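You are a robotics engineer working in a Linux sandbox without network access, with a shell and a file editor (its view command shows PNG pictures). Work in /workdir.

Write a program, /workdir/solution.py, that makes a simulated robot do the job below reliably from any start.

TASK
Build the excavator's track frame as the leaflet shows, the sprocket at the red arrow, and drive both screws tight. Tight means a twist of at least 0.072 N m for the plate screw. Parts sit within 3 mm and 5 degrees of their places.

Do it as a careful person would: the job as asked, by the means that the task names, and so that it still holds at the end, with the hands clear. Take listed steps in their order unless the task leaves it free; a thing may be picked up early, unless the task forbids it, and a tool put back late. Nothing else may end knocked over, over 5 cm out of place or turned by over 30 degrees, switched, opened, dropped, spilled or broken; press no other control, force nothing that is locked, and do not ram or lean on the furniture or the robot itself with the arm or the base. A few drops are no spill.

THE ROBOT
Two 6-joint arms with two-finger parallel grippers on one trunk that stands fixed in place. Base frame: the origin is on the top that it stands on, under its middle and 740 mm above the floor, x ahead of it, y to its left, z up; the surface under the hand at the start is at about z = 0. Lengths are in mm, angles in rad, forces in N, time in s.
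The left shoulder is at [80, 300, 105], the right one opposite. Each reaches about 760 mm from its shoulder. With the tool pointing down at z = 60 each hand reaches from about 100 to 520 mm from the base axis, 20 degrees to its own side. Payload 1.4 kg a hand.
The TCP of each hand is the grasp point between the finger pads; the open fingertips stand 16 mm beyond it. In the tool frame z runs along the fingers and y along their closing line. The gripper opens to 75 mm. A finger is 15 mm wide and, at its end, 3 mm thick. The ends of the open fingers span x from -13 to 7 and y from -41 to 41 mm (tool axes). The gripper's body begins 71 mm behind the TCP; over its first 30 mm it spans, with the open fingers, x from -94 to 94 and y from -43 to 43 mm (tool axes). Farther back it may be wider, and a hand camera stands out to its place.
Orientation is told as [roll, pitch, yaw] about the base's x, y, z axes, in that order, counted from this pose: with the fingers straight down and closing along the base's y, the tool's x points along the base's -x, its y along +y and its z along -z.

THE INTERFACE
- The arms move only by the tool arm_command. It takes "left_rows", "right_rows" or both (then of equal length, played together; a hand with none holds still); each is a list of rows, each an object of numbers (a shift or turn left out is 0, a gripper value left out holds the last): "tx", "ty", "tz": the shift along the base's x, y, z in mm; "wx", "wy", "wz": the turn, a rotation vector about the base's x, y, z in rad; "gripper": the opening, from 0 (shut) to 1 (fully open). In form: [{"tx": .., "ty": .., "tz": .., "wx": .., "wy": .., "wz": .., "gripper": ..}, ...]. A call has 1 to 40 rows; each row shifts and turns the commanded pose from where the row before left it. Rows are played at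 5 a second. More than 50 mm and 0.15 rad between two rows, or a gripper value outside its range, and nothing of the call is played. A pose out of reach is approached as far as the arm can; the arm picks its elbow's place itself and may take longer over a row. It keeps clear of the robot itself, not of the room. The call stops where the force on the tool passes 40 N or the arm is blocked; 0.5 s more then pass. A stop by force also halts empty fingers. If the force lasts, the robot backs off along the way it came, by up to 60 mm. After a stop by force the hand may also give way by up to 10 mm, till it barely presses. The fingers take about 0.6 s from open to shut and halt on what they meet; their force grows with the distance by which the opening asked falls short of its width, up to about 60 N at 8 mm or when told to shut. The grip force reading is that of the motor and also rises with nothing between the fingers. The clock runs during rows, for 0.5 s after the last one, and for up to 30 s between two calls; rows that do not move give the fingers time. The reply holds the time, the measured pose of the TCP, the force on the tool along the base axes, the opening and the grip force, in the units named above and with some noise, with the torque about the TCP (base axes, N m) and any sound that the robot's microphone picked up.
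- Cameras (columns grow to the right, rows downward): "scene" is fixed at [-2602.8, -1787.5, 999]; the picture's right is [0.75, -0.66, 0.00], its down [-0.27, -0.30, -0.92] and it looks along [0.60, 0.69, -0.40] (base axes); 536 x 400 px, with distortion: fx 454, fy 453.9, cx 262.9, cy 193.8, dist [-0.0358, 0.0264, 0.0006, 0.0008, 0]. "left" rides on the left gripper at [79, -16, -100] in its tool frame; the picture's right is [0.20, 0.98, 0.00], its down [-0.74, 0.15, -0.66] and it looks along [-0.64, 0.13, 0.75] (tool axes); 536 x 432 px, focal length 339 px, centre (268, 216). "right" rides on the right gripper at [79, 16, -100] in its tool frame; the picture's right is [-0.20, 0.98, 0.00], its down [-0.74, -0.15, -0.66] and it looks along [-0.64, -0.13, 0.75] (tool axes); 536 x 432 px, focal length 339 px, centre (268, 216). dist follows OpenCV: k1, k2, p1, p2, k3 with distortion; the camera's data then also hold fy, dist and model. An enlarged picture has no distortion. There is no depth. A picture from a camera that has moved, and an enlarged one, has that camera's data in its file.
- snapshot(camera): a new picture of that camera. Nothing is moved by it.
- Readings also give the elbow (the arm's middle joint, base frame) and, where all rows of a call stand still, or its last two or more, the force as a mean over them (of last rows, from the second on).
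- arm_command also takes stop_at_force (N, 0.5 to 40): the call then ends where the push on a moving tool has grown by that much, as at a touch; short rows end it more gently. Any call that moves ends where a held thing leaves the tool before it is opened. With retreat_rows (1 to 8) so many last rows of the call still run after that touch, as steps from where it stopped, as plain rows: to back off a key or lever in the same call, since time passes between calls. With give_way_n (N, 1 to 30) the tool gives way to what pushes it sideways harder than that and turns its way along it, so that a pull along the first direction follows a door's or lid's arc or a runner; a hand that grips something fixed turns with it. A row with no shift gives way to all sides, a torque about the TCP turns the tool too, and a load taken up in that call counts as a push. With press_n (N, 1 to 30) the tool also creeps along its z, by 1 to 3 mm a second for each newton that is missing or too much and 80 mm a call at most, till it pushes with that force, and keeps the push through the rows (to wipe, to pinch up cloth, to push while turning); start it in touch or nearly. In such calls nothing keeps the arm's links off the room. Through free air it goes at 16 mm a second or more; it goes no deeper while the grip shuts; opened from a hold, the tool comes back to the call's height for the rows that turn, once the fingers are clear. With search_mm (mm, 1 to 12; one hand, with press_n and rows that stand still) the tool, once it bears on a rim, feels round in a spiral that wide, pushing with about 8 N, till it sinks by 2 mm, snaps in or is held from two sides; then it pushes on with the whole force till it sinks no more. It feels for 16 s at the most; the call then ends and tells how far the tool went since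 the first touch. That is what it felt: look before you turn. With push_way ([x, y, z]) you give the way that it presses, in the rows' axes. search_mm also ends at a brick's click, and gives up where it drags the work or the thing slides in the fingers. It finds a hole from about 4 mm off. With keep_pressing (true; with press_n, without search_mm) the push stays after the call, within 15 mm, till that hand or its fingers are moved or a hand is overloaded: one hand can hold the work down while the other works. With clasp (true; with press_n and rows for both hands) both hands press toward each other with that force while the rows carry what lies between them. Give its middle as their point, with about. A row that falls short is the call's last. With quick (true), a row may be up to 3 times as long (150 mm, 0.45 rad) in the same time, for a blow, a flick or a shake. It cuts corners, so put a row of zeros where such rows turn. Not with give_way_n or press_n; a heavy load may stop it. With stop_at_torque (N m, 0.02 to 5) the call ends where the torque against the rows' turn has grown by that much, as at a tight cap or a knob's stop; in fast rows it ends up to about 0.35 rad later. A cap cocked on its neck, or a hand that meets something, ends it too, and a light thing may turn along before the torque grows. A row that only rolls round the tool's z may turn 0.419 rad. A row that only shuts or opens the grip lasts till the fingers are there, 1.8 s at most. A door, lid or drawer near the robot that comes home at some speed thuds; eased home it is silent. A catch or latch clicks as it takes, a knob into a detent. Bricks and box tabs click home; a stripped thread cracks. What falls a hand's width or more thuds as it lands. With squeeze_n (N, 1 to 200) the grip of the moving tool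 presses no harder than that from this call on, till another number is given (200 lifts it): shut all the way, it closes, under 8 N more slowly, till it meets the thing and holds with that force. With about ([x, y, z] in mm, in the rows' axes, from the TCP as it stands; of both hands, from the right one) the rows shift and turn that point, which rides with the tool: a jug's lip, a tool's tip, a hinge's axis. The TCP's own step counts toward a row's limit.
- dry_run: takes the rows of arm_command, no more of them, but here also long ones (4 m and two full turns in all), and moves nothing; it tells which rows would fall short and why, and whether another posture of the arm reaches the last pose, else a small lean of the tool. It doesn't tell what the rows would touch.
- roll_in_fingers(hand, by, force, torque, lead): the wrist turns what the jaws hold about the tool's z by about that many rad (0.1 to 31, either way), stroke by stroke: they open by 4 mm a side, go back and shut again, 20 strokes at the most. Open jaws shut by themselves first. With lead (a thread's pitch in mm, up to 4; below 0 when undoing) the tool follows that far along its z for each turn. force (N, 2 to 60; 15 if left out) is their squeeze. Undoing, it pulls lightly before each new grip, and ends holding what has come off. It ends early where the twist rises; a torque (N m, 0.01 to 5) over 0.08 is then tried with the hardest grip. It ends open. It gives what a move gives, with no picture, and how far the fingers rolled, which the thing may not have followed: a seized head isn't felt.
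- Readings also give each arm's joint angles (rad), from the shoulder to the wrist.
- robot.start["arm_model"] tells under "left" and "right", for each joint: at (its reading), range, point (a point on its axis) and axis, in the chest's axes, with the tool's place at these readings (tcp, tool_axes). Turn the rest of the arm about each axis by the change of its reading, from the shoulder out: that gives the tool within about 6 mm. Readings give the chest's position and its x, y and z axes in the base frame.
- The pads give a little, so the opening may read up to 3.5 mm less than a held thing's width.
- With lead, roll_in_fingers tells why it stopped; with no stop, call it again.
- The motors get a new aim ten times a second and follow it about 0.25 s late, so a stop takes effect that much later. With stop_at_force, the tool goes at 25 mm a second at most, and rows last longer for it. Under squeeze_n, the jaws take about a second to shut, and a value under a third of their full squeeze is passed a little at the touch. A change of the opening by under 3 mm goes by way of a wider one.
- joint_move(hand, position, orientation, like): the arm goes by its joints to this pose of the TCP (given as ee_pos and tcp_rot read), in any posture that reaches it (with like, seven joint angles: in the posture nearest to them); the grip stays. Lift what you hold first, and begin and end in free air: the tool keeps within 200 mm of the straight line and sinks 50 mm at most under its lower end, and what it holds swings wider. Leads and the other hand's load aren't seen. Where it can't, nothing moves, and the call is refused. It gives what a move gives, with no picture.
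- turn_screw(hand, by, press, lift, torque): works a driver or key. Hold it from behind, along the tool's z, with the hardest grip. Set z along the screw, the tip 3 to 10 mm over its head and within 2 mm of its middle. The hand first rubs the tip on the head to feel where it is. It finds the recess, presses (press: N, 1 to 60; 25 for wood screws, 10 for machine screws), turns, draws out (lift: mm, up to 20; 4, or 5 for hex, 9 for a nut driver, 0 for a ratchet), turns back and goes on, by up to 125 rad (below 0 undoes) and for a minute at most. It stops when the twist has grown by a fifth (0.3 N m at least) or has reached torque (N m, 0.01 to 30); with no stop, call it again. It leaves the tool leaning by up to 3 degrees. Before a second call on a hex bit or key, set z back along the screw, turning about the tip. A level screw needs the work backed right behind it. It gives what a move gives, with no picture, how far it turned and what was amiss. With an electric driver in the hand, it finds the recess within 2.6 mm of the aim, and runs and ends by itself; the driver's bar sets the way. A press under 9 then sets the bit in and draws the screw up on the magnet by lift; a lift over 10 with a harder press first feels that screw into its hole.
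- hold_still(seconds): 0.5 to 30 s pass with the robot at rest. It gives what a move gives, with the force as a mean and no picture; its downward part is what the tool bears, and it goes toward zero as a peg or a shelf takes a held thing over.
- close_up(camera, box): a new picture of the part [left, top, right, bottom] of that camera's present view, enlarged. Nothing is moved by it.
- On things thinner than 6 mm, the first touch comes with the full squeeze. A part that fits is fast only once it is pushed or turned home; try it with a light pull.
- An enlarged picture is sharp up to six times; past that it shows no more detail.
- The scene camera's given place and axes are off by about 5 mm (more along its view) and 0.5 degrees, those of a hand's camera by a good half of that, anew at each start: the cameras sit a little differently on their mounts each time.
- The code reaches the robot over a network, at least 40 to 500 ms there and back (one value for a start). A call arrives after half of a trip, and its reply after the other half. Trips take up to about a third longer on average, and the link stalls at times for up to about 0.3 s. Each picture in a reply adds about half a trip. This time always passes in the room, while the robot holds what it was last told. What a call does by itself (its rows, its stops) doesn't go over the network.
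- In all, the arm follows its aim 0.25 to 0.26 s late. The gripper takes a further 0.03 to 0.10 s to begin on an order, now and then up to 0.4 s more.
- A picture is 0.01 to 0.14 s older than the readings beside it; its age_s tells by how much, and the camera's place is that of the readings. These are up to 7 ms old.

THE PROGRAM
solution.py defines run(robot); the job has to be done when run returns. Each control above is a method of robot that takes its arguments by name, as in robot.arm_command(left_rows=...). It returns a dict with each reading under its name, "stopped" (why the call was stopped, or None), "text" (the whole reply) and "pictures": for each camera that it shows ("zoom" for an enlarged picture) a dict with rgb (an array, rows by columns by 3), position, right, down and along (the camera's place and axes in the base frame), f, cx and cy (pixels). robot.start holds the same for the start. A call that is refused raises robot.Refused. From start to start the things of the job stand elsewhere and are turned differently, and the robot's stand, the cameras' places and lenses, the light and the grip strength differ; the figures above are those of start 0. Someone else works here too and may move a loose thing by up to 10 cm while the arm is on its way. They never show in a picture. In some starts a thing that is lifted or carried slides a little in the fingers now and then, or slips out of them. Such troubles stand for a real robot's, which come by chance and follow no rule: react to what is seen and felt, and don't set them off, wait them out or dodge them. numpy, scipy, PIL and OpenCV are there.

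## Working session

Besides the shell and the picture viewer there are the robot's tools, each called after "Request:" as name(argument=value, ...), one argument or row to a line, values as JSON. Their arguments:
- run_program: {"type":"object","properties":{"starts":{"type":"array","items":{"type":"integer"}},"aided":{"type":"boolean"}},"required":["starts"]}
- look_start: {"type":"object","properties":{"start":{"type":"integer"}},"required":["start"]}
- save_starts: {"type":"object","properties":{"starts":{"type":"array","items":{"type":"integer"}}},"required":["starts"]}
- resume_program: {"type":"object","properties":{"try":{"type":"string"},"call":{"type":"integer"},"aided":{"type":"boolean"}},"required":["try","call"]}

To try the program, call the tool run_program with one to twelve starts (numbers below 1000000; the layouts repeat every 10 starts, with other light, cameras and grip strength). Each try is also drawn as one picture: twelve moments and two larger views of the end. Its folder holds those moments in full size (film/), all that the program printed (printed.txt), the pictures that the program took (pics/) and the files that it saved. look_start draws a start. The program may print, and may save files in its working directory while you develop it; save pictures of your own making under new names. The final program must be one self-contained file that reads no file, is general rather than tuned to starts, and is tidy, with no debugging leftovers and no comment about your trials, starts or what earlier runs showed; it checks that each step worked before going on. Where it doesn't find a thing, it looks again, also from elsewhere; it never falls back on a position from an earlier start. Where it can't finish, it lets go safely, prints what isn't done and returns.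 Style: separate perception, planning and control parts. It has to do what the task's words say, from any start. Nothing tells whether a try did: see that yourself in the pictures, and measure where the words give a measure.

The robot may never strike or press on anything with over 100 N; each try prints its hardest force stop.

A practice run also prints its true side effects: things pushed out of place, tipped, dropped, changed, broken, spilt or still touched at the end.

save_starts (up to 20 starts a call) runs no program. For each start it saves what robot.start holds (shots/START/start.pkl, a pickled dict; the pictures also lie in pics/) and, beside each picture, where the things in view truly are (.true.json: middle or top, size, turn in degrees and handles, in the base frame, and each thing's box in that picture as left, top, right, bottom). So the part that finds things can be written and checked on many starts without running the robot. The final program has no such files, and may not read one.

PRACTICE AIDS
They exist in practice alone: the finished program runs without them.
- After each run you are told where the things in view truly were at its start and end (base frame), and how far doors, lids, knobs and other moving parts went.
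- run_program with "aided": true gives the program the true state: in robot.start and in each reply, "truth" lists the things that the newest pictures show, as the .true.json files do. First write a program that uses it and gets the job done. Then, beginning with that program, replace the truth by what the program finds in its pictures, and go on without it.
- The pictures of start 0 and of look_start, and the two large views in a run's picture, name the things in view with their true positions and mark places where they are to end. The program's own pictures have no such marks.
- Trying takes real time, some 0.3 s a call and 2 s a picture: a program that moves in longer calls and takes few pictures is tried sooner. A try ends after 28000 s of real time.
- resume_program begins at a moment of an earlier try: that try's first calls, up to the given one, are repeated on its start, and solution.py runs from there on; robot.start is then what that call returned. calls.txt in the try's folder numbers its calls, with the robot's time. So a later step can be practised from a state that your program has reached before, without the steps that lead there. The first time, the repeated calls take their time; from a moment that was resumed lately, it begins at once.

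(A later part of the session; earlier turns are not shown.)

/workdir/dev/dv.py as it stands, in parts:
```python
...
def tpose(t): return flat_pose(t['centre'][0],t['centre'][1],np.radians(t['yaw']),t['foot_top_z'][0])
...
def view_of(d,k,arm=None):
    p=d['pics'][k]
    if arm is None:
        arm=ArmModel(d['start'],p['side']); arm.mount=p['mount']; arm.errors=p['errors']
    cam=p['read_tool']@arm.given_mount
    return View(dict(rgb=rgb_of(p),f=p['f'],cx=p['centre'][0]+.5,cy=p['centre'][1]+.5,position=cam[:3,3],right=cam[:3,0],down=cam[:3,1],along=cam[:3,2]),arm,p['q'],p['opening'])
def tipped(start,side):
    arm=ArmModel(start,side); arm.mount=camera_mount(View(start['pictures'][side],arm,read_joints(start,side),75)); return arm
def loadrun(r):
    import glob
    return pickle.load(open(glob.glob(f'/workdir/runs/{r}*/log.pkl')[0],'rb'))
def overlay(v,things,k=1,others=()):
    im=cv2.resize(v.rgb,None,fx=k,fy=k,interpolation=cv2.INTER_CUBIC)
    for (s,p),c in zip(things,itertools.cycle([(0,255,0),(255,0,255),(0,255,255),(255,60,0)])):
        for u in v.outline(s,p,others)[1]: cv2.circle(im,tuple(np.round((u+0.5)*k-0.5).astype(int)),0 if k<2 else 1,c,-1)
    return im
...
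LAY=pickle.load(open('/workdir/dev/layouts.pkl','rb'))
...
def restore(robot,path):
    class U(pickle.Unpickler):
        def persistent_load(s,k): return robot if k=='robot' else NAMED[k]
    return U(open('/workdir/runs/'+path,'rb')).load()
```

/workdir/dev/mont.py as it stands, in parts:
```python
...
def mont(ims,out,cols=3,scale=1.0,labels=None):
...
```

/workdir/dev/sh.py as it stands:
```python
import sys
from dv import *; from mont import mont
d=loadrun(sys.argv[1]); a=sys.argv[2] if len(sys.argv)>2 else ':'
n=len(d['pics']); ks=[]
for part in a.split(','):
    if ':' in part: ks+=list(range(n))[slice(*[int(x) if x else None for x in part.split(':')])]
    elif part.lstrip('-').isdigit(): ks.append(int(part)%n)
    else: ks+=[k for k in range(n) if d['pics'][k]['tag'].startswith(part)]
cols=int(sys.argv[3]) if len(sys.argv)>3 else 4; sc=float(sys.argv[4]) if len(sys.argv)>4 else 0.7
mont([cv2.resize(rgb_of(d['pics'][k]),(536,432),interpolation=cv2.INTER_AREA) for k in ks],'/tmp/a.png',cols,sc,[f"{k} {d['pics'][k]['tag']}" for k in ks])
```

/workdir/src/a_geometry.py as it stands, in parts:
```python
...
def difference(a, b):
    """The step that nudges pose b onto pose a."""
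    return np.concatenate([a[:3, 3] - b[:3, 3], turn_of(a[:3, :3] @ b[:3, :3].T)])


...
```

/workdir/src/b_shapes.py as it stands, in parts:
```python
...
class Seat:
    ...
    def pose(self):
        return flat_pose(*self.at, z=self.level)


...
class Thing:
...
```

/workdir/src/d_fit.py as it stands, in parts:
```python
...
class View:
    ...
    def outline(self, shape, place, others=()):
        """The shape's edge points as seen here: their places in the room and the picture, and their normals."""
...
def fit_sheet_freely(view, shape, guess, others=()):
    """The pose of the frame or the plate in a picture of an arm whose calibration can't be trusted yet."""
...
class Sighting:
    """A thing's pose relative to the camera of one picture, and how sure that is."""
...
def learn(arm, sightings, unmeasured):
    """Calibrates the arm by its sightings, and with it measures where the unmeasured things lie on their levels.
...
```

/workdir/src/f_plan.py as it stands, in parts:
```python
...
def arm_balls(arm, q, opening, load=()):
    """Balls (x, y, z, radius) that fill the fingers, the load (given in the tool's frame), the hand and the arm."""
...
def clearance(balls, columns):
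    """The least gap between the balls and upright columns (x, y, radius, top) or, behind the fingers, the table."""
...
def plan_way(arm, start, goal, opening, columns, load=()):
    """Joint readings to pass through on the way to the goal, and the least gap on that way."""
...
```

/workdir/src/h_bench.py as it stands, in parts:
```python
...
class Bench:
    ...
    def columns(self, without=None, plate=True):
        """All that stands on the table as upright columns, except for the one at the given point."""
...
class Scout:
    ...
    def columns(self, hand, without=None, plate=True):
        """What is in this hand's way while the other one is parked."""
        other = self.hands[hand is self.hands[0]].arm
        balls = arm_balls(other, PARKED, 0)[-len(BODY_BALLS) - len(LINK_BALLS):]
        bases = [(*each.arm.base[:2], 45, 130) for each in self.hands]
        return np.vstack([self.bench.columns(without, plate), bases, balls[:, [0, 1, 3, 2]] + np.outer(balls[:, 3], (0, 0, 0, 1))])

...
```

Request:
run_program(
  starts=[13,15],
  aided=true,
)

```text
start 13: the program ran to its end; ended at 137 s after 119 calls; force stops 0; side effects: none; picture: runs/027_start13/film.png
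truly, at the start (base frame, mm): track frame middle [165.0, -121.0, 18.0], turned 178.0 degrees; axle bush middle [425.0, 212.0, 12.0], turned 149.0 degrees; idler wheel middle [245.0, -333.0, 10.0], turned -88.0 degrees; track roller middle [453.0, 110.0, 12.0], turned -39.0 degrees; side plate middle [443.0, -76.0, 16.0], turned -84.0 degrees; plate screw middle [482.0, -324.0, 20.0], turned -88.0 degrees; screw block middle [482.0, -304.0, 10.0], turned -88.0 degrees; electric cross screwdriver middle [506.0, -421.0, 159.0], turned -73.0 degrees; tool block middle [520.0, -461.0, 35.0], turned -73.0 degrees; cross screwdriver middle [532.0, -500.0, 101.0], turned -73.0 degrees; plate rest middle [443.0, -76.0, 7.0], turned -84.0 degrees; box of track bolts middle [700.0, 383.0, 29.0], turned -89.0 degrees; box of shims middle [708.0, 247.0, 25.0], turned -88.0 degrees; track frame leaflet middle [664.0, -97.0, 133.0], turned -86.0 degrees
truly, at the end (base frame, mm): track frame middle [165.0, -121.0, 18.0], turned 178.0 degrees; axle bush middle [425.0, 212.0, 12.0], turned 149.0 degrees; axle bush middle [300.0, -205.0, 12.0], turned 98.0 degrees; idler wheel middle [245.0, -333.0, 10.0], turned -88.0 degrees; track roller middle [453.0, 110.0, 12.0], turned -39.0 degrees; track roller middle [383.0, -507.0, 12.0], turned -2.0 degrees; track roller middle [329.0, -263.0, 12.0], turned 39.0 degrees; carrier roller middle [204.0, -188.0, 12.0], turned 39.0 degrees; side plate middle [443.0, -76.0, 16.0], turned -84.0 degrees; plate screw middle [511.0, -208.0, 8.0], turned -107.0 degrees; plate screw middle [482.0, -324.0, 20.0], turned -88.0 degrees; electric cross screwdriver middle [506.0, -421.0, 159.0], turned -73.0 degrees; way bar (green end pushed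 in: it drives in; red: o middle [502.0, -423.0, 108.0], slid to 5.0 (shut -5.0, open 5.0); cross screwdriver middle [532.0, -500.0, 101.0], turned -73.0 degrees; tool block middle [520.0, -461.0, 35.0], turned -73.0 degrees; screw block middle [482.0, -304.0, 10.0], turned -88.0 degrees
truly, parts that move: way bar (green end pushed in: it drives in; red: o slides from -5 (shut) to 5 (open) mm: 5 at the start, 5 to 5 on the way, 5 at the end; electric cross screwdriver shaft turns from 0 (shut) to 360 (open) degrees: -0 at the start, -0 to -0 on the way, -0 at the end
328.18, -262.29,   -0.61]), False)
[43]       False [('axl', 0.75, 118), ('tra', 0.36, 44), ('car', 0.35, 57), ('idl', 0.1, 18), ('dri', 0.17, 32), ('pla', 0.42, 48)]
   spot [ 300.29 -206.31   10.  ] 447 ('axle bush', array([ 298.76, -204.5 ,    0.06]), False)
[44]       False [('axl', 0.21, 28), ('tra', 0.88, 76), ('car', 0.13, 13), ('idl', 0.25, 15), ('dri', 0.26, 32), ('pla', 0.22, 29)]
   spot [ 386.99 -507.71   10.  ] 496 ('track roller', array([ 381.79, -506.84,   -0.58]), False)
[45]       False [('axl', 0.31, 48), ('tra', 0.21, 27), ('car', 0.27, 44), ('idl', 0.2, 34), ('dri', 0.17, 32), ('pla', 0.72, 94)]
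   spot [ 477.92 -337.18   10.  ] 546 ('plate screw', array([ 486.21, -324.38,    0.15]), False)
[46]       False [('axl', 0.15, 7), ('tra', 0.12, 6), ('car', 0.17, 7), ('idl', 0.09, 7), ('dri', 0.06, 7), ('pla', 0.08, 11)]
       True [('axl', 0.31, 24), ('tra', 0.18, 18), ('car', 0.34, 20), ('pla', 0.09, 11)]
   spot [ 466.33 -721.77   10.  ] 258 None
[47]       False [('axl', 0.03, 2), ('tra', 0.13, 10), ('car', 0.32, 12), ('idl', 0.12, 10), ('dri', 0.12, 7), ('pla', 0.41, 7)]
       True [('axl', 0.53, 17), ('tra', 0.16, 13), ('car', 0.44, 23), ('pla', 0.38, 15)]
   spot [ 566.04 -715.91   10.  ] 30 None
   way 1 80
[48][49]       False [('axl', 0.36, 57), ('tra', 0.21, 26), ('car', 0.17, 28), ('idl', 0.73, 130), ('dri', 0.15, 28), ('pla', 0.31, 36)]
   spot [ 245.72 -332.33   10.  ] 3204 ('idler wheel', array([ 244.57, -331.43,   -0.58]), False)
[50]       False [('axl', 0.27, 42), ('tra', 0.22, 30), ('car', 0.29, 48), ('idl', 0.3, 52), ('dri', 0.18, 35), ('pla', 0.67, 91)]
   spot [ 481.32 -289.11   10.  ] 3733 ('plate screw', array([ 487.41, -319.44,    0.04]), False)
[51]       False [('axl', 0.24, 37), ('tra', 0.22, 30), ('car', 0.23, 37), ('idl', 0.28, 49), ('dri', 0.16, 30), ('pla', 0.77, 104)]
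   spot [ 480.96 -286.78   10.  ] 3424 ('plate screw', array([ 487.4, -319.5,    0.1]), False)
[52]       False [('axl', 0.27, 42), ('tra', 0.29, 38), ('car', 0.28, 45), ('idl', 0.3, 52), ('dri', 0.18, 35), ('pla', 0.74, 100)]
   spot [ 476.91 -334.71   10.  ] 897 ('plate screw', array([ 487.43, -319.46,    0.04]), False)
[53]       False [('axl', 0.17, 27), ('tra', 0.22, 30), ('car', 0.18, 30), ('idl', 0.12, 21), ('dri', 0.18, 34), ('pla', 0.1, 14)]
       True [('axl', 0.39, 60), ('tra', 0.35, 52), ('car', 0.31, 55), ('pla', 0.26, 36)]
   spot [ 507.71 -322.49   10.  ] 50 None
lacking []
real 136.17125034332275 119 135.2
checkpoint stock 119

start 15: the program ran to its end; ended at 288 s after 242 calls; force stops 0; side effects: none; picture: runs/027_start15/film.png
truly, at the start (base frame, mm): track frame middle [35.0, -124.0, 18.0], turned 175.0 degrees; side plate middle [265.0, -63.0, 16.0], turned -93.0 degrees; plate screw middle [348.0, -279.0, 8.0], turned 124.0 degrees; plate screw middle [355.0, -380.0, 8.0], turned 179.0 degrees; track frame leaflet middle [499.0, -153.0, 133.0], turned -96.0 degrees; screw block middle [280.0, -295.0, 10.0], turned -90.0 degrees; box of shims middle [558.0, 247.0, 25.0], turned -88.0 degrees; box of track bolts middle [550.0, 383.0, 29.0], turned -89.0 degrees; electric cross screwdriver middle [207.0, -445.0, 159.0], turned -65.0 degrees; tool block middle [225.0, -482.0, 35.0], turned -65.0 degrees; cross screwdriver middle [243.0, -520.0, 101.0], turned -65.0 degrees
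truly, at the end (base frame, mm): track frame middle [35.0, -124.0, 18.0], turned 175.0 degrees; axle bush middle [-64.0, 56.0, 12.0], turned 50.0 degrees; axle bush middle [69.0, 132.0, 12.0], turned -142.0 degrees; idler wheel middle [158.0, -281.0, 10.0], turned 49.0 degrees; carrier roller middle [179.0, -49.0, 12.0], turned -147.0 degrees; carrier roller middle [197.0, -101.0, 12.0], turned -174.0 degrees; side plate middle [265.0, -63.0, 16.0], turned -93.0 degrees; plate screw middle [348.0, -279.0, 8.0], turned 124.0 degrees; plate screw middle [355.0, -380.0, 8.0], turned 179.0 degrees; electric cross screwdriver middle [207.0, -445.0, 159.0], turned -65.0 degrees; cross screwdriver middle [243.0, -520.0, 101.0], turned -65.0 degrees; tool block middle [225.0, -482.0, 35.0], turned -65.0 degrees; screw block middle [280.0, -295.0, 10.0], turned -90.0 degrees; plate rest middle [265.0, -63.0, 7.0], turned -93.0 degrees
truly, parts that move: way bar (green end pushed in: it drives in; red: o slides from -5 (shut) to 5 (open) mm: 5 at the start, 5 to 5 on the way, 5 at the end
 0.    0.   -0.    0.   -0.    0.14  0.   -0.29 -0.96 -0.  ] [-4.41 -0.56  0.07 -0.35 -0.37 -0.42]
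   way 1 26
[93][94]       False [('axl', 0.28, 30), ('tra', 0.23, 29), ('car', 0.15, 25), ('idl', 0.27, 27), ('dri', 0.18, 31), ('pla', 0.21, 29)]
       True [('axl', 0.3, 36), ('tra', 0.42, 47), ('car', 0.34, 59), ('pla', 0.38, 54)]
   spot [ 220.16 -399.66   10.  ] 1859 None
[95]       False [('axl', 0.24, 37), ('tra', 0.23, 32), ('car', 0.22, 38), ('idl', 0.27, 48), ('dri', 0.15, 28), ('pla', 0.31, 43)]
       True [('axl', 0.29, 34), ('tra', 0.3, 47), ('car', 0.35, 62), ('pla', 0.27, 37)]
   spot [ 280.46 -302.75   10.  ] 3352 None
[96]       False [('axl', 0.79, 122), ('tra', 0.33, 41), ('car', 0.34, 55), ('idl', 0.12, 22), ('dri', 0.21, 40), ('pla', 0.53, 66)]
   spot [-60.84  56.79  10.  ] 482 ('axle bush', array([-63.65,  56.26,  -0.25]), False)
[97]       False [('axl', 0.24, 37), ('tra', 0.22, 31), ('car', 0.32, 53), ('idl', 0.32, 58), ('dri', 0.18, 34), ('pla', 0.26, 36)]
       True [('axl', 0.38, 59), ('tra', 0.37, 53), ('car', 0.38, 69), ('pla', 0.31, 44)]
   spot [ 280.79 -255.54   10.  ] 866 None
[98]       False [('axl', 0.28, 21), ('tra', 0.23, 9), ('car', 0.62, 18), ('idl', 0.2, 17), ('dri', 0.24, 28), ('pla', 0.34, 25)]
       True [('axl', 0.29, 21), ('tra', 0.37, 23), ('car', 0.42, 24), ('pla', 0.56, 22)]
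   spot [ 383.47 -324.92   10.  ] 297 None
[99]       False [('axl', 0.45, 45), ('tra', 0.37, 18), ('car', 0.41, 40), ('idl', 0.22, 33), ('dri', 0.3, 24), ('pla', 0.47, 51)]
       True [('axl', 0.42, 11), ('tra', 0.29, 31), ('car', 0.32, 22), ('pla', 0.41, 49)]
   spot [412.61 -33.91  10.  ] 152 None
[100]       False [('axl', 0.18, 28), ('tra', 0.17, 24), ('car', 0.16, 27), ('idl', 0.19, 34), ('dri', 0.15, 29), ('pla', 0.21, 29)]
       True [('axl', 0.26, 32), ('tra', 0.36, 54), ('car', 0.24, 41), ('pla', 0.43, 68)]
   spot [ 111.9  -278.52   10.  ] 96 None
[101]       False [('axl', 0.17, 14), ('tra', 0.17, 18), ('car', 0.1, 11), ('idl', 0.19, 16), ('dri', 0.12, 12), ('pla', 0.25, 12)]
       True [('axl', 0.2, 21), ('tra', 0.13, 16), ('car', 0.18, 24), ('pla', 0.27, 14)]
   spot [ 255.27 -440.25   10.  ] 14 None
[102]       False [('axl', 0.05, 5), ('tra', 0.08, 6), ('car', 0.16, 5), ('idl', 0.04, 5), ('dri', 0.06, 5), ('pla', 0.43, 6)]
       True [('axl', 0.14, 11), ('tra', 0.07, 6), ('car', 0.08, 11), ('pla', 0.17, 21)]
   spot [-202.88  115.35   10.  ] 11 None
lacking []
real 304.09330797195435 242 192.9
checkpoint stock 242
```

```bash
cd /workdir; grep -v "False \[\|True \[" runs/027_start13/printed.txt | cut -c1-230 | head -70; grep -h "^rough\|^calib\|\]rough\|\]calib\|^real\|spot.*(" runs/027_start15/printed.txt | cut -c1-260; cd dev; python sh.py 027_start13 scan 7 0.5
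```

```text
   way 1 80
[0]   way 1 80
[1]   way 1 80
[2]   way 1 80
[3]   way 1 80
[4]   way 1 43
[5]rough [0.63 0.79 0.48 0.52 0.75 0.67 0.64 0.61 0.65 0.39] [array([ 164.76, -121.78,    0.  ]), array([443.69, -76.88,  14.  ])]
   way 1 28
[6]   way 1 66
[7]   way 1 70
[8]   way 1 9
[9]   way 3 -5
[10]   way 1 47
[11]   way 1 77
[12]   way 1 52
[13]calib 28 [0.54 0.81 0.56 0.47 0.85 0.74 0.65 0.69 0.66 0.75 0.48 0.41 0.47 0.28 0.24 0.48 0.82 0.54] [ 164.8  -121.35    0.  ] [-0.45 -0.34 -0.31 -2.04 -1.61 -1.86  0.    0.07  0.11  0.2   1.06  0.11  0.    0.15 -0.    0.16  0
   way 1 51
[14]   way 1 80
[15]   way 1 78
[16]   way 1 80
[17]   way 1 80
[18]calib 54 [0.5  0.81 0.6  0.53 0.84 0.75 0.75 0.69 0.67 0.77 0.56 0.48 0.49 0.35 0.26 0.44 0.81 0.46 1.06 0.61 0.68 0.5  0.25] [443.14 -76.81  14.  ] [-0.45 -0.34 -0.03 -2.17 -1.59 -1.83  0.    0.04  0.07  0.23  0.91  0.04  0. 
real 86.53079438209534
   way 1 26
   spot [-75.26 214.41  10.  ] 2028 None
   spot [304.69  50.46  10.  ] 2291 ('drive sprocket', array([306.9 ,  51.31,  -0.76]), False)
   spot [344.23 252.45  10.  ] 719 ('track roller', array([343.39, 252.32,  -0.82]), False)
   spot [454.61 109.6   10.  ] 732 ('track roller', array([453.71, 109.41,  -0.73]), False)
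   spot [-65.78 173.04  10.  ] 724 None
   spot [424.17 210.24  10.  ] 421 ('axle bush', array([425.57, 211.91,  -0.79]), False)
   spot [355.45 120.03  10.  ] 164 ('carrier roller', array([347.45, 116.26,   0.37]), False)
   way 1 35
   spot [-66.12 -71.56  10.  ] 1760 None
   spot [ -60.11 -127.25   10.  ] 874 None
   spot [ -56.59 -170.3    10.  ] 178 None
   way 1 80
   spot [ 520.58 -390.99   10.  ] 3354 None
   spot [ 480.75 -294.86   10.  ] 3260 ('plate screw', array([ 487.32, -328.82,    0.01]), False)
   spot [ 480.26 -291.11   10.  ] 2892 ('plate screw', array([ 487.36, -328.84,   -0.05]), False)
   spot [ 204.35 -188.6    10.  ] 357 ('carrier roller', array([ 203.35, -188.4 ,    0.34]), False)
   spot [ 480.42 -339.7    10.  ] 584 ('plate screw', array([ 487.28, -328.78,    0.04]), False)
   spot [ 564.97 -423.85   10.  ] 329 None
   spot [ 510.21 -208.06   10.  ] 80 ('plate screw', array([ 510.75, -208.74,   -0.46]), False)
   way 1 80
   spot [ 510.23 -733.55   10.  ] 2159 None
   spot [ 481.27 -291.79   10.  ] 3154 ('plate screw', array([ 486.26, -324.42,    0.09]), False)
   spot [ 664.58 -629.09   10.  ] 964 None
   spot [ 329.76 -262.21   10.  ] 641 ('track roller', array([ 328.18, -262.29,   -0.61]), False)
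   spot [ 300.29 -206.31   10.  ] 447 ('axle bush', array([ 298.76, -204.5 ,    0.06]), False)
   spot [ 386.99 -507.71   10.  ] 496 ('track roller', array([ 381.79, -506.84,   -0.58]), False)
   spot [ 477.92 -337.18   10.  ] 546 ('plate screw', array([ 486.21, -324.38,    0.15]), False)
   spot [ 466.33 -721.77   10.  ] 258 None
   spot [ 566.04 -715.91   10.  ] 30 None
   way 1 80
   spot [ 245.72 -332.33   10.  ] 3204 ('idler wheel', array([ 244.57, -331.43,   -0.58]), False)
   spot [ 481.32 -289.11   10.  ] 3733 ('plate screw', array([ 487.41, -319.44,    0.04]), False)
   spot [ 480.96 -286.78   10.  ] 3424 ('plate screw', array([ 487.4, -319.5,    0.1]), False)
   spot [ 476.91 -334.71   10.  ] 897 ('plate screw', array([ 487.43, -319.46,    0.04]), False)
   spot [ 507.71 -322.49   10.  ] 50 None
lacking []
real 136.17125034332275 119 135.2
checkpoint stock 119
[5]rough [0.2  0.44 1.68 0.35 1.13 0.55 0.51] [array([  34.21, -123.87,    0.  ]), array([262.87, -62.98,  14.  ])]
[13]calib 15 [0.28 0.64 1.77 0.22 1.58 0.45 0.77 0.92 0.56 0.59 0.35 0.38 0.34 0.39 0.34] [  33.74 -122.47    0.  ] [ 0.21 -0.28 -0.32 -3.42  1.15 -1.79  0.    0.07  0.07  0.47  0.8  -0.35  0.   -0.   -0.    0.08  0.08 -0.09  0.36 -0.19  0.  ] [-14.71   3.11  
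[18]calib 49 [0.23 1.06 1.92 0.32 1.37 0.51 0.68 1.03 0.65 0.58 0.35 0.4  0.36 0.38 0.35 0.17 0.53 0.43 0.82 0.5 ] [262.87 -62.7   14.  ] [ 0.37 -0.55  0.04 -3.41  1.17 -1.7   0.    0.07  0.03  0.25  0.91 -0.32  0.   -0.    0.    0.15  0.03 -0.09  0.25 -0.39  
real 82.00681138038635
   spot [188.52 206.79  10.  ] 692 ('track roller', array([187.46, 206.54,  -0.45]), False)
   spot [316.95 130.68  10.  ] 672 ('track roller', array([315.92, 130.56,  -0.44]), False)
   spot [ 68.26 129.09  10.  ] 400 ('axle bush', array([ 67.38, 131.26,  -0.5 ]), False)
   spot [426.05  61.45  10.  ] 228 ('plate screw', array([438.91,  44.66,   2.29]), True)
   spot [424.1   62.13  10.  ] 112 ('plate screw', array([438.13,  44.58,   2.34]), True)
   spot [131.86  25.87  10.  ] 3027 ('drive sprocket', array([130.14,  26.61,  -0.08]), False)
   spot [179.91 -49.01  10.  ] 273 ('carrier roller', array([178.02, -49.33,  -0.09]), False)
   spot [196.82 -99.44  10.  ] 397 ('carrier roller', array([195.51, -99.96,   0.16]), False)
   spot [ 158.6  -277.35   10.  ] 3116 ('idler wheel', array([ 156.61, -280.25,   -1.13]), False)
   spot [ 348.17 -277.94   10.  ] 57 ('plate screw', array([ 347.27, -277.87,   -0.66]), False)
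   spot [ 354.65 -379.12   10.  ] 69 ('plate screw', array([ 354.58, -379.83,   -0.3 ]), False)
   spot [ 115.56 -394.63   10.  ] 590 ('track roller', array([ 109.79, -393.63,   -1.24]), False)
   spot [ 418.48 -322.65   10.  ] 4854 ('plate screw', array([ 408.92, -320.7 ,    2.07]), True)
   spot [ 449.05 -333.59   10.  ] 3252 ('plate screw', array([ 408.55, -320.51,    2.55]), True)
   spot [ 397.54 -307.4    10.  ] 1741 ('plate screw', array([ 408.92, -321.56,    2.79]), True)
   spot [  98.57 -453.11   10.  ] 1183 ('track roller', array([  98.27, -453.48,   -1.03]), False)
[82]rough [0.4  0.29 0.83 0.34 0.32 0.4  0.75 0.88] [array([  33.83, -123.02,    0.  ]), array([262.87, -62.7 ,  14.  ])]
[87]calib 5 [0.35 0.2  0.89 0.35 0.31 0.45 0.88 0.88 0.56 0.76 0.49 0.31 0.8 ] [  33.83 -123.02    0.  ] [ 0.29 -0.01  0.32 -1.17  1.17  2.37  0.    0.05  0.05  0.41  0.66  0.08  0.   -0.    0.   -0.   -0.01  0.02 -0.23 -0.98 -0.  ] [-3.94  0.59  0.15 -0.62 -0
[92]calib 53 [0.5  0.39 0.9  0.29 0.34 0.53 0.9  0.79 0.35 1.15 0.31 0.27 1.01 0.44 0.74 0.27 0.32 0.59] [262.87 -62.7   14.  ] [ 0.21 -0.1   0.56 -1.21  0.92  2.2   0.    0.07  0.04  0.41  1.08  0.    0.   -0.    0.   -0.    0.14  0.   -0.29 -0.96 -0.  ] [-4.
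   spot [-60.84  56.79  10.  ] 482 ('axle bush', array([-63.65,  56.26,  -0.25]), False)
real 304.09330797195435 242 192.9
```

View /tmp/a.png

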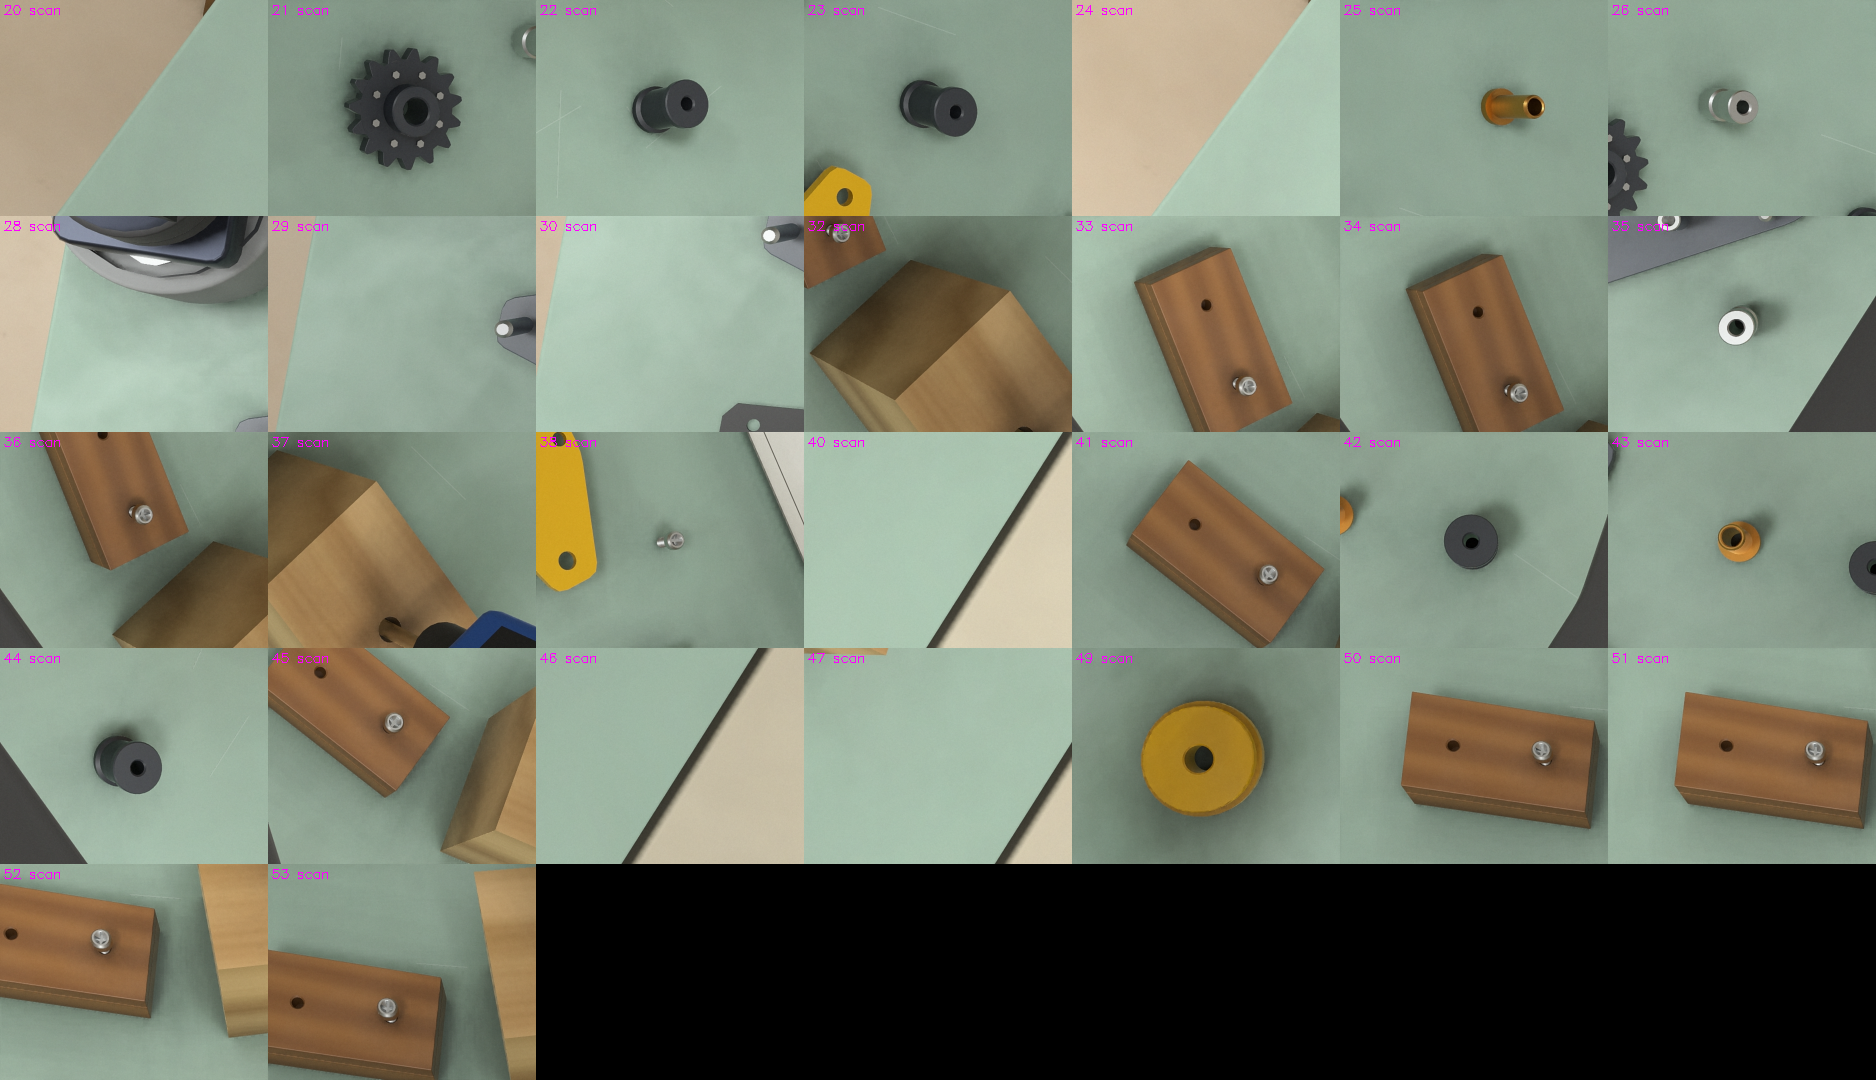

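```bash
cd /workdir/dev; cat > t17.py <<'E'
from dv import *; from mont import mont
d=loadrun('027_start15'); arm=tipped(d['start'],'right'); L=LAY[5]
fr=Thing(FRAME,tpose([t for t in L if t['name']=='track frame'][0])); pl=Thing(PLATE,tpose([t for t in L if t['name']=='side plate'][0]))
S=[]; ims=[]
for k in range(19):
    v=view_of(d,k,arm)
    ths=[Thing(ARM_FOOT,pose(arm.base)),Thing(ARM_FOOT,pose(arm.base*(1,-1,1))),fr,pl] if k<6 else [fr] if k<14 else [pl]
    for t in ths:
        if len(v.outline(t.shape,t.pose)[0])>30:
            f=fit_sheet_freely(v,t.shape,t.pose)
            if f.share>0.85:
                S.append(Sighting(v,t,f)); print(k,type(t.shape).__name__,f.share,f.count,difference(f.pose,t.pose)*[1,1,1,57,57,57])
                if t.shape is ARM_FOOT: ims.append(overlay(v,[(t.shape,f.pose)]))
for sp in (8,1.5):
    arm.ERROR_SPREAD[21:23]=sp; u=learn(arm,S,[fr,pl]); print(sp,u,np.degrees(arm.errors[:21]),arm.errors[21:27],fr.pose[:3,3],pl.pose[:3,3])
mont(ims,'/tmp/a.png',4,0.9)
d=loadrun('027_start13'); 
class R: start=d['start']
S=restore(None,'027_start13/ck_stock.pkl'); H=S.hands[0]; C=S.columns(H)
for a,b in ((7,8),(8,9),(9,10)):
    qa,qb=d['pics'][a]['q'],d['pics'][b]['q']; way,g=plan_way(H.arm,qa,qb,0,C); print(qa,qb,len(way),g)
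    for part in np.linspace(0,1,6):
        B=arm_balls(H.arm,qa+part*(qb-qa),0); G=[clearance(B[i:i+1],C) for i in range(len(B))]; i=np.argmin(G); j=np.argmin([clearance(B[i:i+1],C[j:j+1]) for j in range(len(C))]); print('  ',round(G[i]),i,B[i],C[j])
E
python t17.py
```

```text
2 ArmFoot 0.975609756097561 40 [-10.61  26.03  15.64   3.     3.94  -0.61]
2 Frame 1.0 41 [-5.6  23.75 33.51  1.24  1.96 -1.85]
2 Plate 0.9787234042553191 184 [-9.2  22.9  13.71  1.83  2.89 -1.16]
3 ArmFoot 1.0 49 [-25.4    8.75  11.84   1.18   4.88  -1.11]
3 Frame 0.898989898989899 178 [-20.78   9.56  17.8    1.28   1.94  -1.66]
3 Plate 0.9625 308 [-21.51   4.92  -0.34   0.21   4.1   -1.28]
4 ArmFoot 0.9767441860465116 42 [-24.88 -11.02  16.53  -3.74   2.78  -0.46]
4 Frame 0.8985507246376812 248 [-22.97 -10.69  13.07  -1.67   6.22  -1.16]
4 Plate 0.8947368421052632 102 [-22.88 -14.09 -11.47  -3.86   4.8   -1.71]
5 ArmFoot 1.0 76 [-10.45 -29.98 -31.43  -4.53   4.52  -0.49]
5 Frame 0.8873239436619719 189 [-14.13 -27.54   7.58  -4.46   3.02  -0.76]
5 Plate 1.0 71 [ -6.49 -29.72 -36.93  -3.16   2.72  -0.83]
6 Frame 0.9516129032258065 295 [ -2.99 -17.1    3.94  -3.77   3.43  -1.96]
7 Frame 0.8796992481203008 117 [ 24.82 -23.97   4.31  -3.35  -1.77  -2.25]
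8 Frame 0.9878048780487805 162 [ 30.62 -15.79   0.4   -2.3   -2.2   -2.17]
9 Frame 0.9746835443037974 154 [ 26.14 -19.58  -2.96  -3.1   -1.32  -1.97]
10 Frame 0.9575757575757575 158 [ 26.13 -19.13  -2.58  -3.1   -1.24  -1.99]
11 Frame 0.9818181818181818 162 [ 26.1  -19.13  -2.65  -3.11  -1.22  -1.97]
12 Frame 0.9868421052631579 150 [ 26.19 -19.15  -2.58  -3.19  -1.39  -2.05]
13 Frame 0.9640718562874252 161 [ 26.11 -19.13  -2.64  -3.11  -1.26  -1.97]
14 Plate 0.9739583333333334 187 [ -5.6  -17.12  -5.22  -2.58   3.6   -2.46]
15 Plate 0.9481865284974094 183 [ -4.91 -15.06  -4.84  -2.23   2.84  -2.47]
16 Plate 0.9437229437229437 218 [  2.54 -20.83  -5.31  -2.98   2.47  -2.25]
17 Plate 0.97265625 249 [ -5.12 -21.75 -20.67  -2.67   3.88  -1.7 ]
18 Plate 0.9122137404580153 239 [ -5.98 -17.72  -3.12  -2.35   4.22  -2.48]
8 [0.34 1.61 0.79 0.34 1.98 1.03 0.53 1.39 0.42 0.71 1.28 1.15 0.99 0.62 0.6  0.31 0.43 0.4  0.4  0.38 0.23 0.5  0.43 1.06 0.74] [ 0.3  -0.43  0.12 -3.35  1.16 -1.63  0.    0.05 -0.01  0.28  0.75 -0.41  0.   -0.    0.    0.12  0.03 -0.11  0.22 -0.34  0.  ] [-14.74   2.31  -0.66   0.92   0.33  -0.89] [  33.78 -123.31    0.  ] [263.72 -63.03  14.  ]
1.5 [1.33 1.61 0.9  0.89 1.97 1.02 0.85 1.49 0.45 1.07 1.42 1.08 0.92 0.62 0.62 0.34 0.48 0.44 0.43 0.43 0.23 0.51 0.48 1.06 0.59] [ 0.82 -0.44  0.1  -3.32  1.17 -1.52  0.    0.06 -0.01  0.31  0.88 -0.46  0.   -0.    0.    0.15  0.02 -0.12  0.24 -0.35  0.  ] [-10.52   1.84  -0.62   1.05   0.36  -0.83] [  36.39 -124.06    0.  ] [265.53 -61.81  14.  ]
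[ 1.14 -0.2   2.03  1.36  1.6  -1.1 ] [ 0.49  0.09  1.86  1.43  1.19 -0.48] 1 68.28769251846045
   79 1 [ 176.32 -137.21  109.13    2.  ] [ 194.56 -132.66    4.9    29.5 ]
   74 1 [ 181.57 -145.41  103.9     2.  ] [ 194.56 -132.66    4.9    29.5 ]
   70 0 [ 185.53 -145.26  100.77    2.  ] [ 194.56 -132.66    4.9    29.5 ]
   68 0 [ 193.21 -149.53   98.95    2.  ] [ 194.56 -132.66    4.9    29.5 ]
   69 0 [ 202.77 -152.81   98.72    2.  ] [ 194.56 -132.66    4.9    29.5 ]
   68 0 [ 214.95 -155.86  100.03    2.  ] [ 234.02 -145.46    2.95   32.95]
[ 0.49  0.09  1.86  1.43  1.19 -0.48] [ 1.97 -0.32  2.3   1.29  2.11 -0.39] 1 6.526074441566507
   68 0 [ 214.95 -155.86  100.03    2.  ] [ 234.02 -145.46    2.95   32.95]
   63 0 [ 175.53 -150.34   91.13    2.  ] [ 194.56 -132.66    4.9    29.5 ]
   59 12 [ 143.88 -151.39   86.73    2.  ] [ 128.63 -129.68    4.9    29.5 ]
   50 44 [102.05 -47.75 249.79  38.  ] [  0.   0.  25. 900.]
   7 44 [ 28.42 -63.53 243.92  38.  ] [  0.   0.  25. 900.]
   40 44 [-31.85 -98.33 236.53  38.  ] [  0.   0.  25. 900.]
[ 1.97 -0.32  2.3   1.29  2.11 -0.39] [ 1.41  0.18  1.84  1.42  2.06 -0.02] 3 -6.591964322521264
   40 44 [-31.85 -98.33 236.53  38.  ] [  0.   0.  25. 900.]
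   8 44 [-15.09 -68.94 240.51  38.  ] [  0.   0.  25. 900.]
   -22 44 [  7.21 -40.55 242.1   38.  ] [  0.   0.  25. 900.]
   -25 44 [ 35.08 -14.26 241.24  38.  ] [  0.   0.  25. 900.]
   2 43 [ 66.17 -13.06 318.86  40.  ] [  0.   0.  25. 900.]
   36 34 [100.37 -11.55 241.48  40.  ] [  0.   0.  25. 900.]
```

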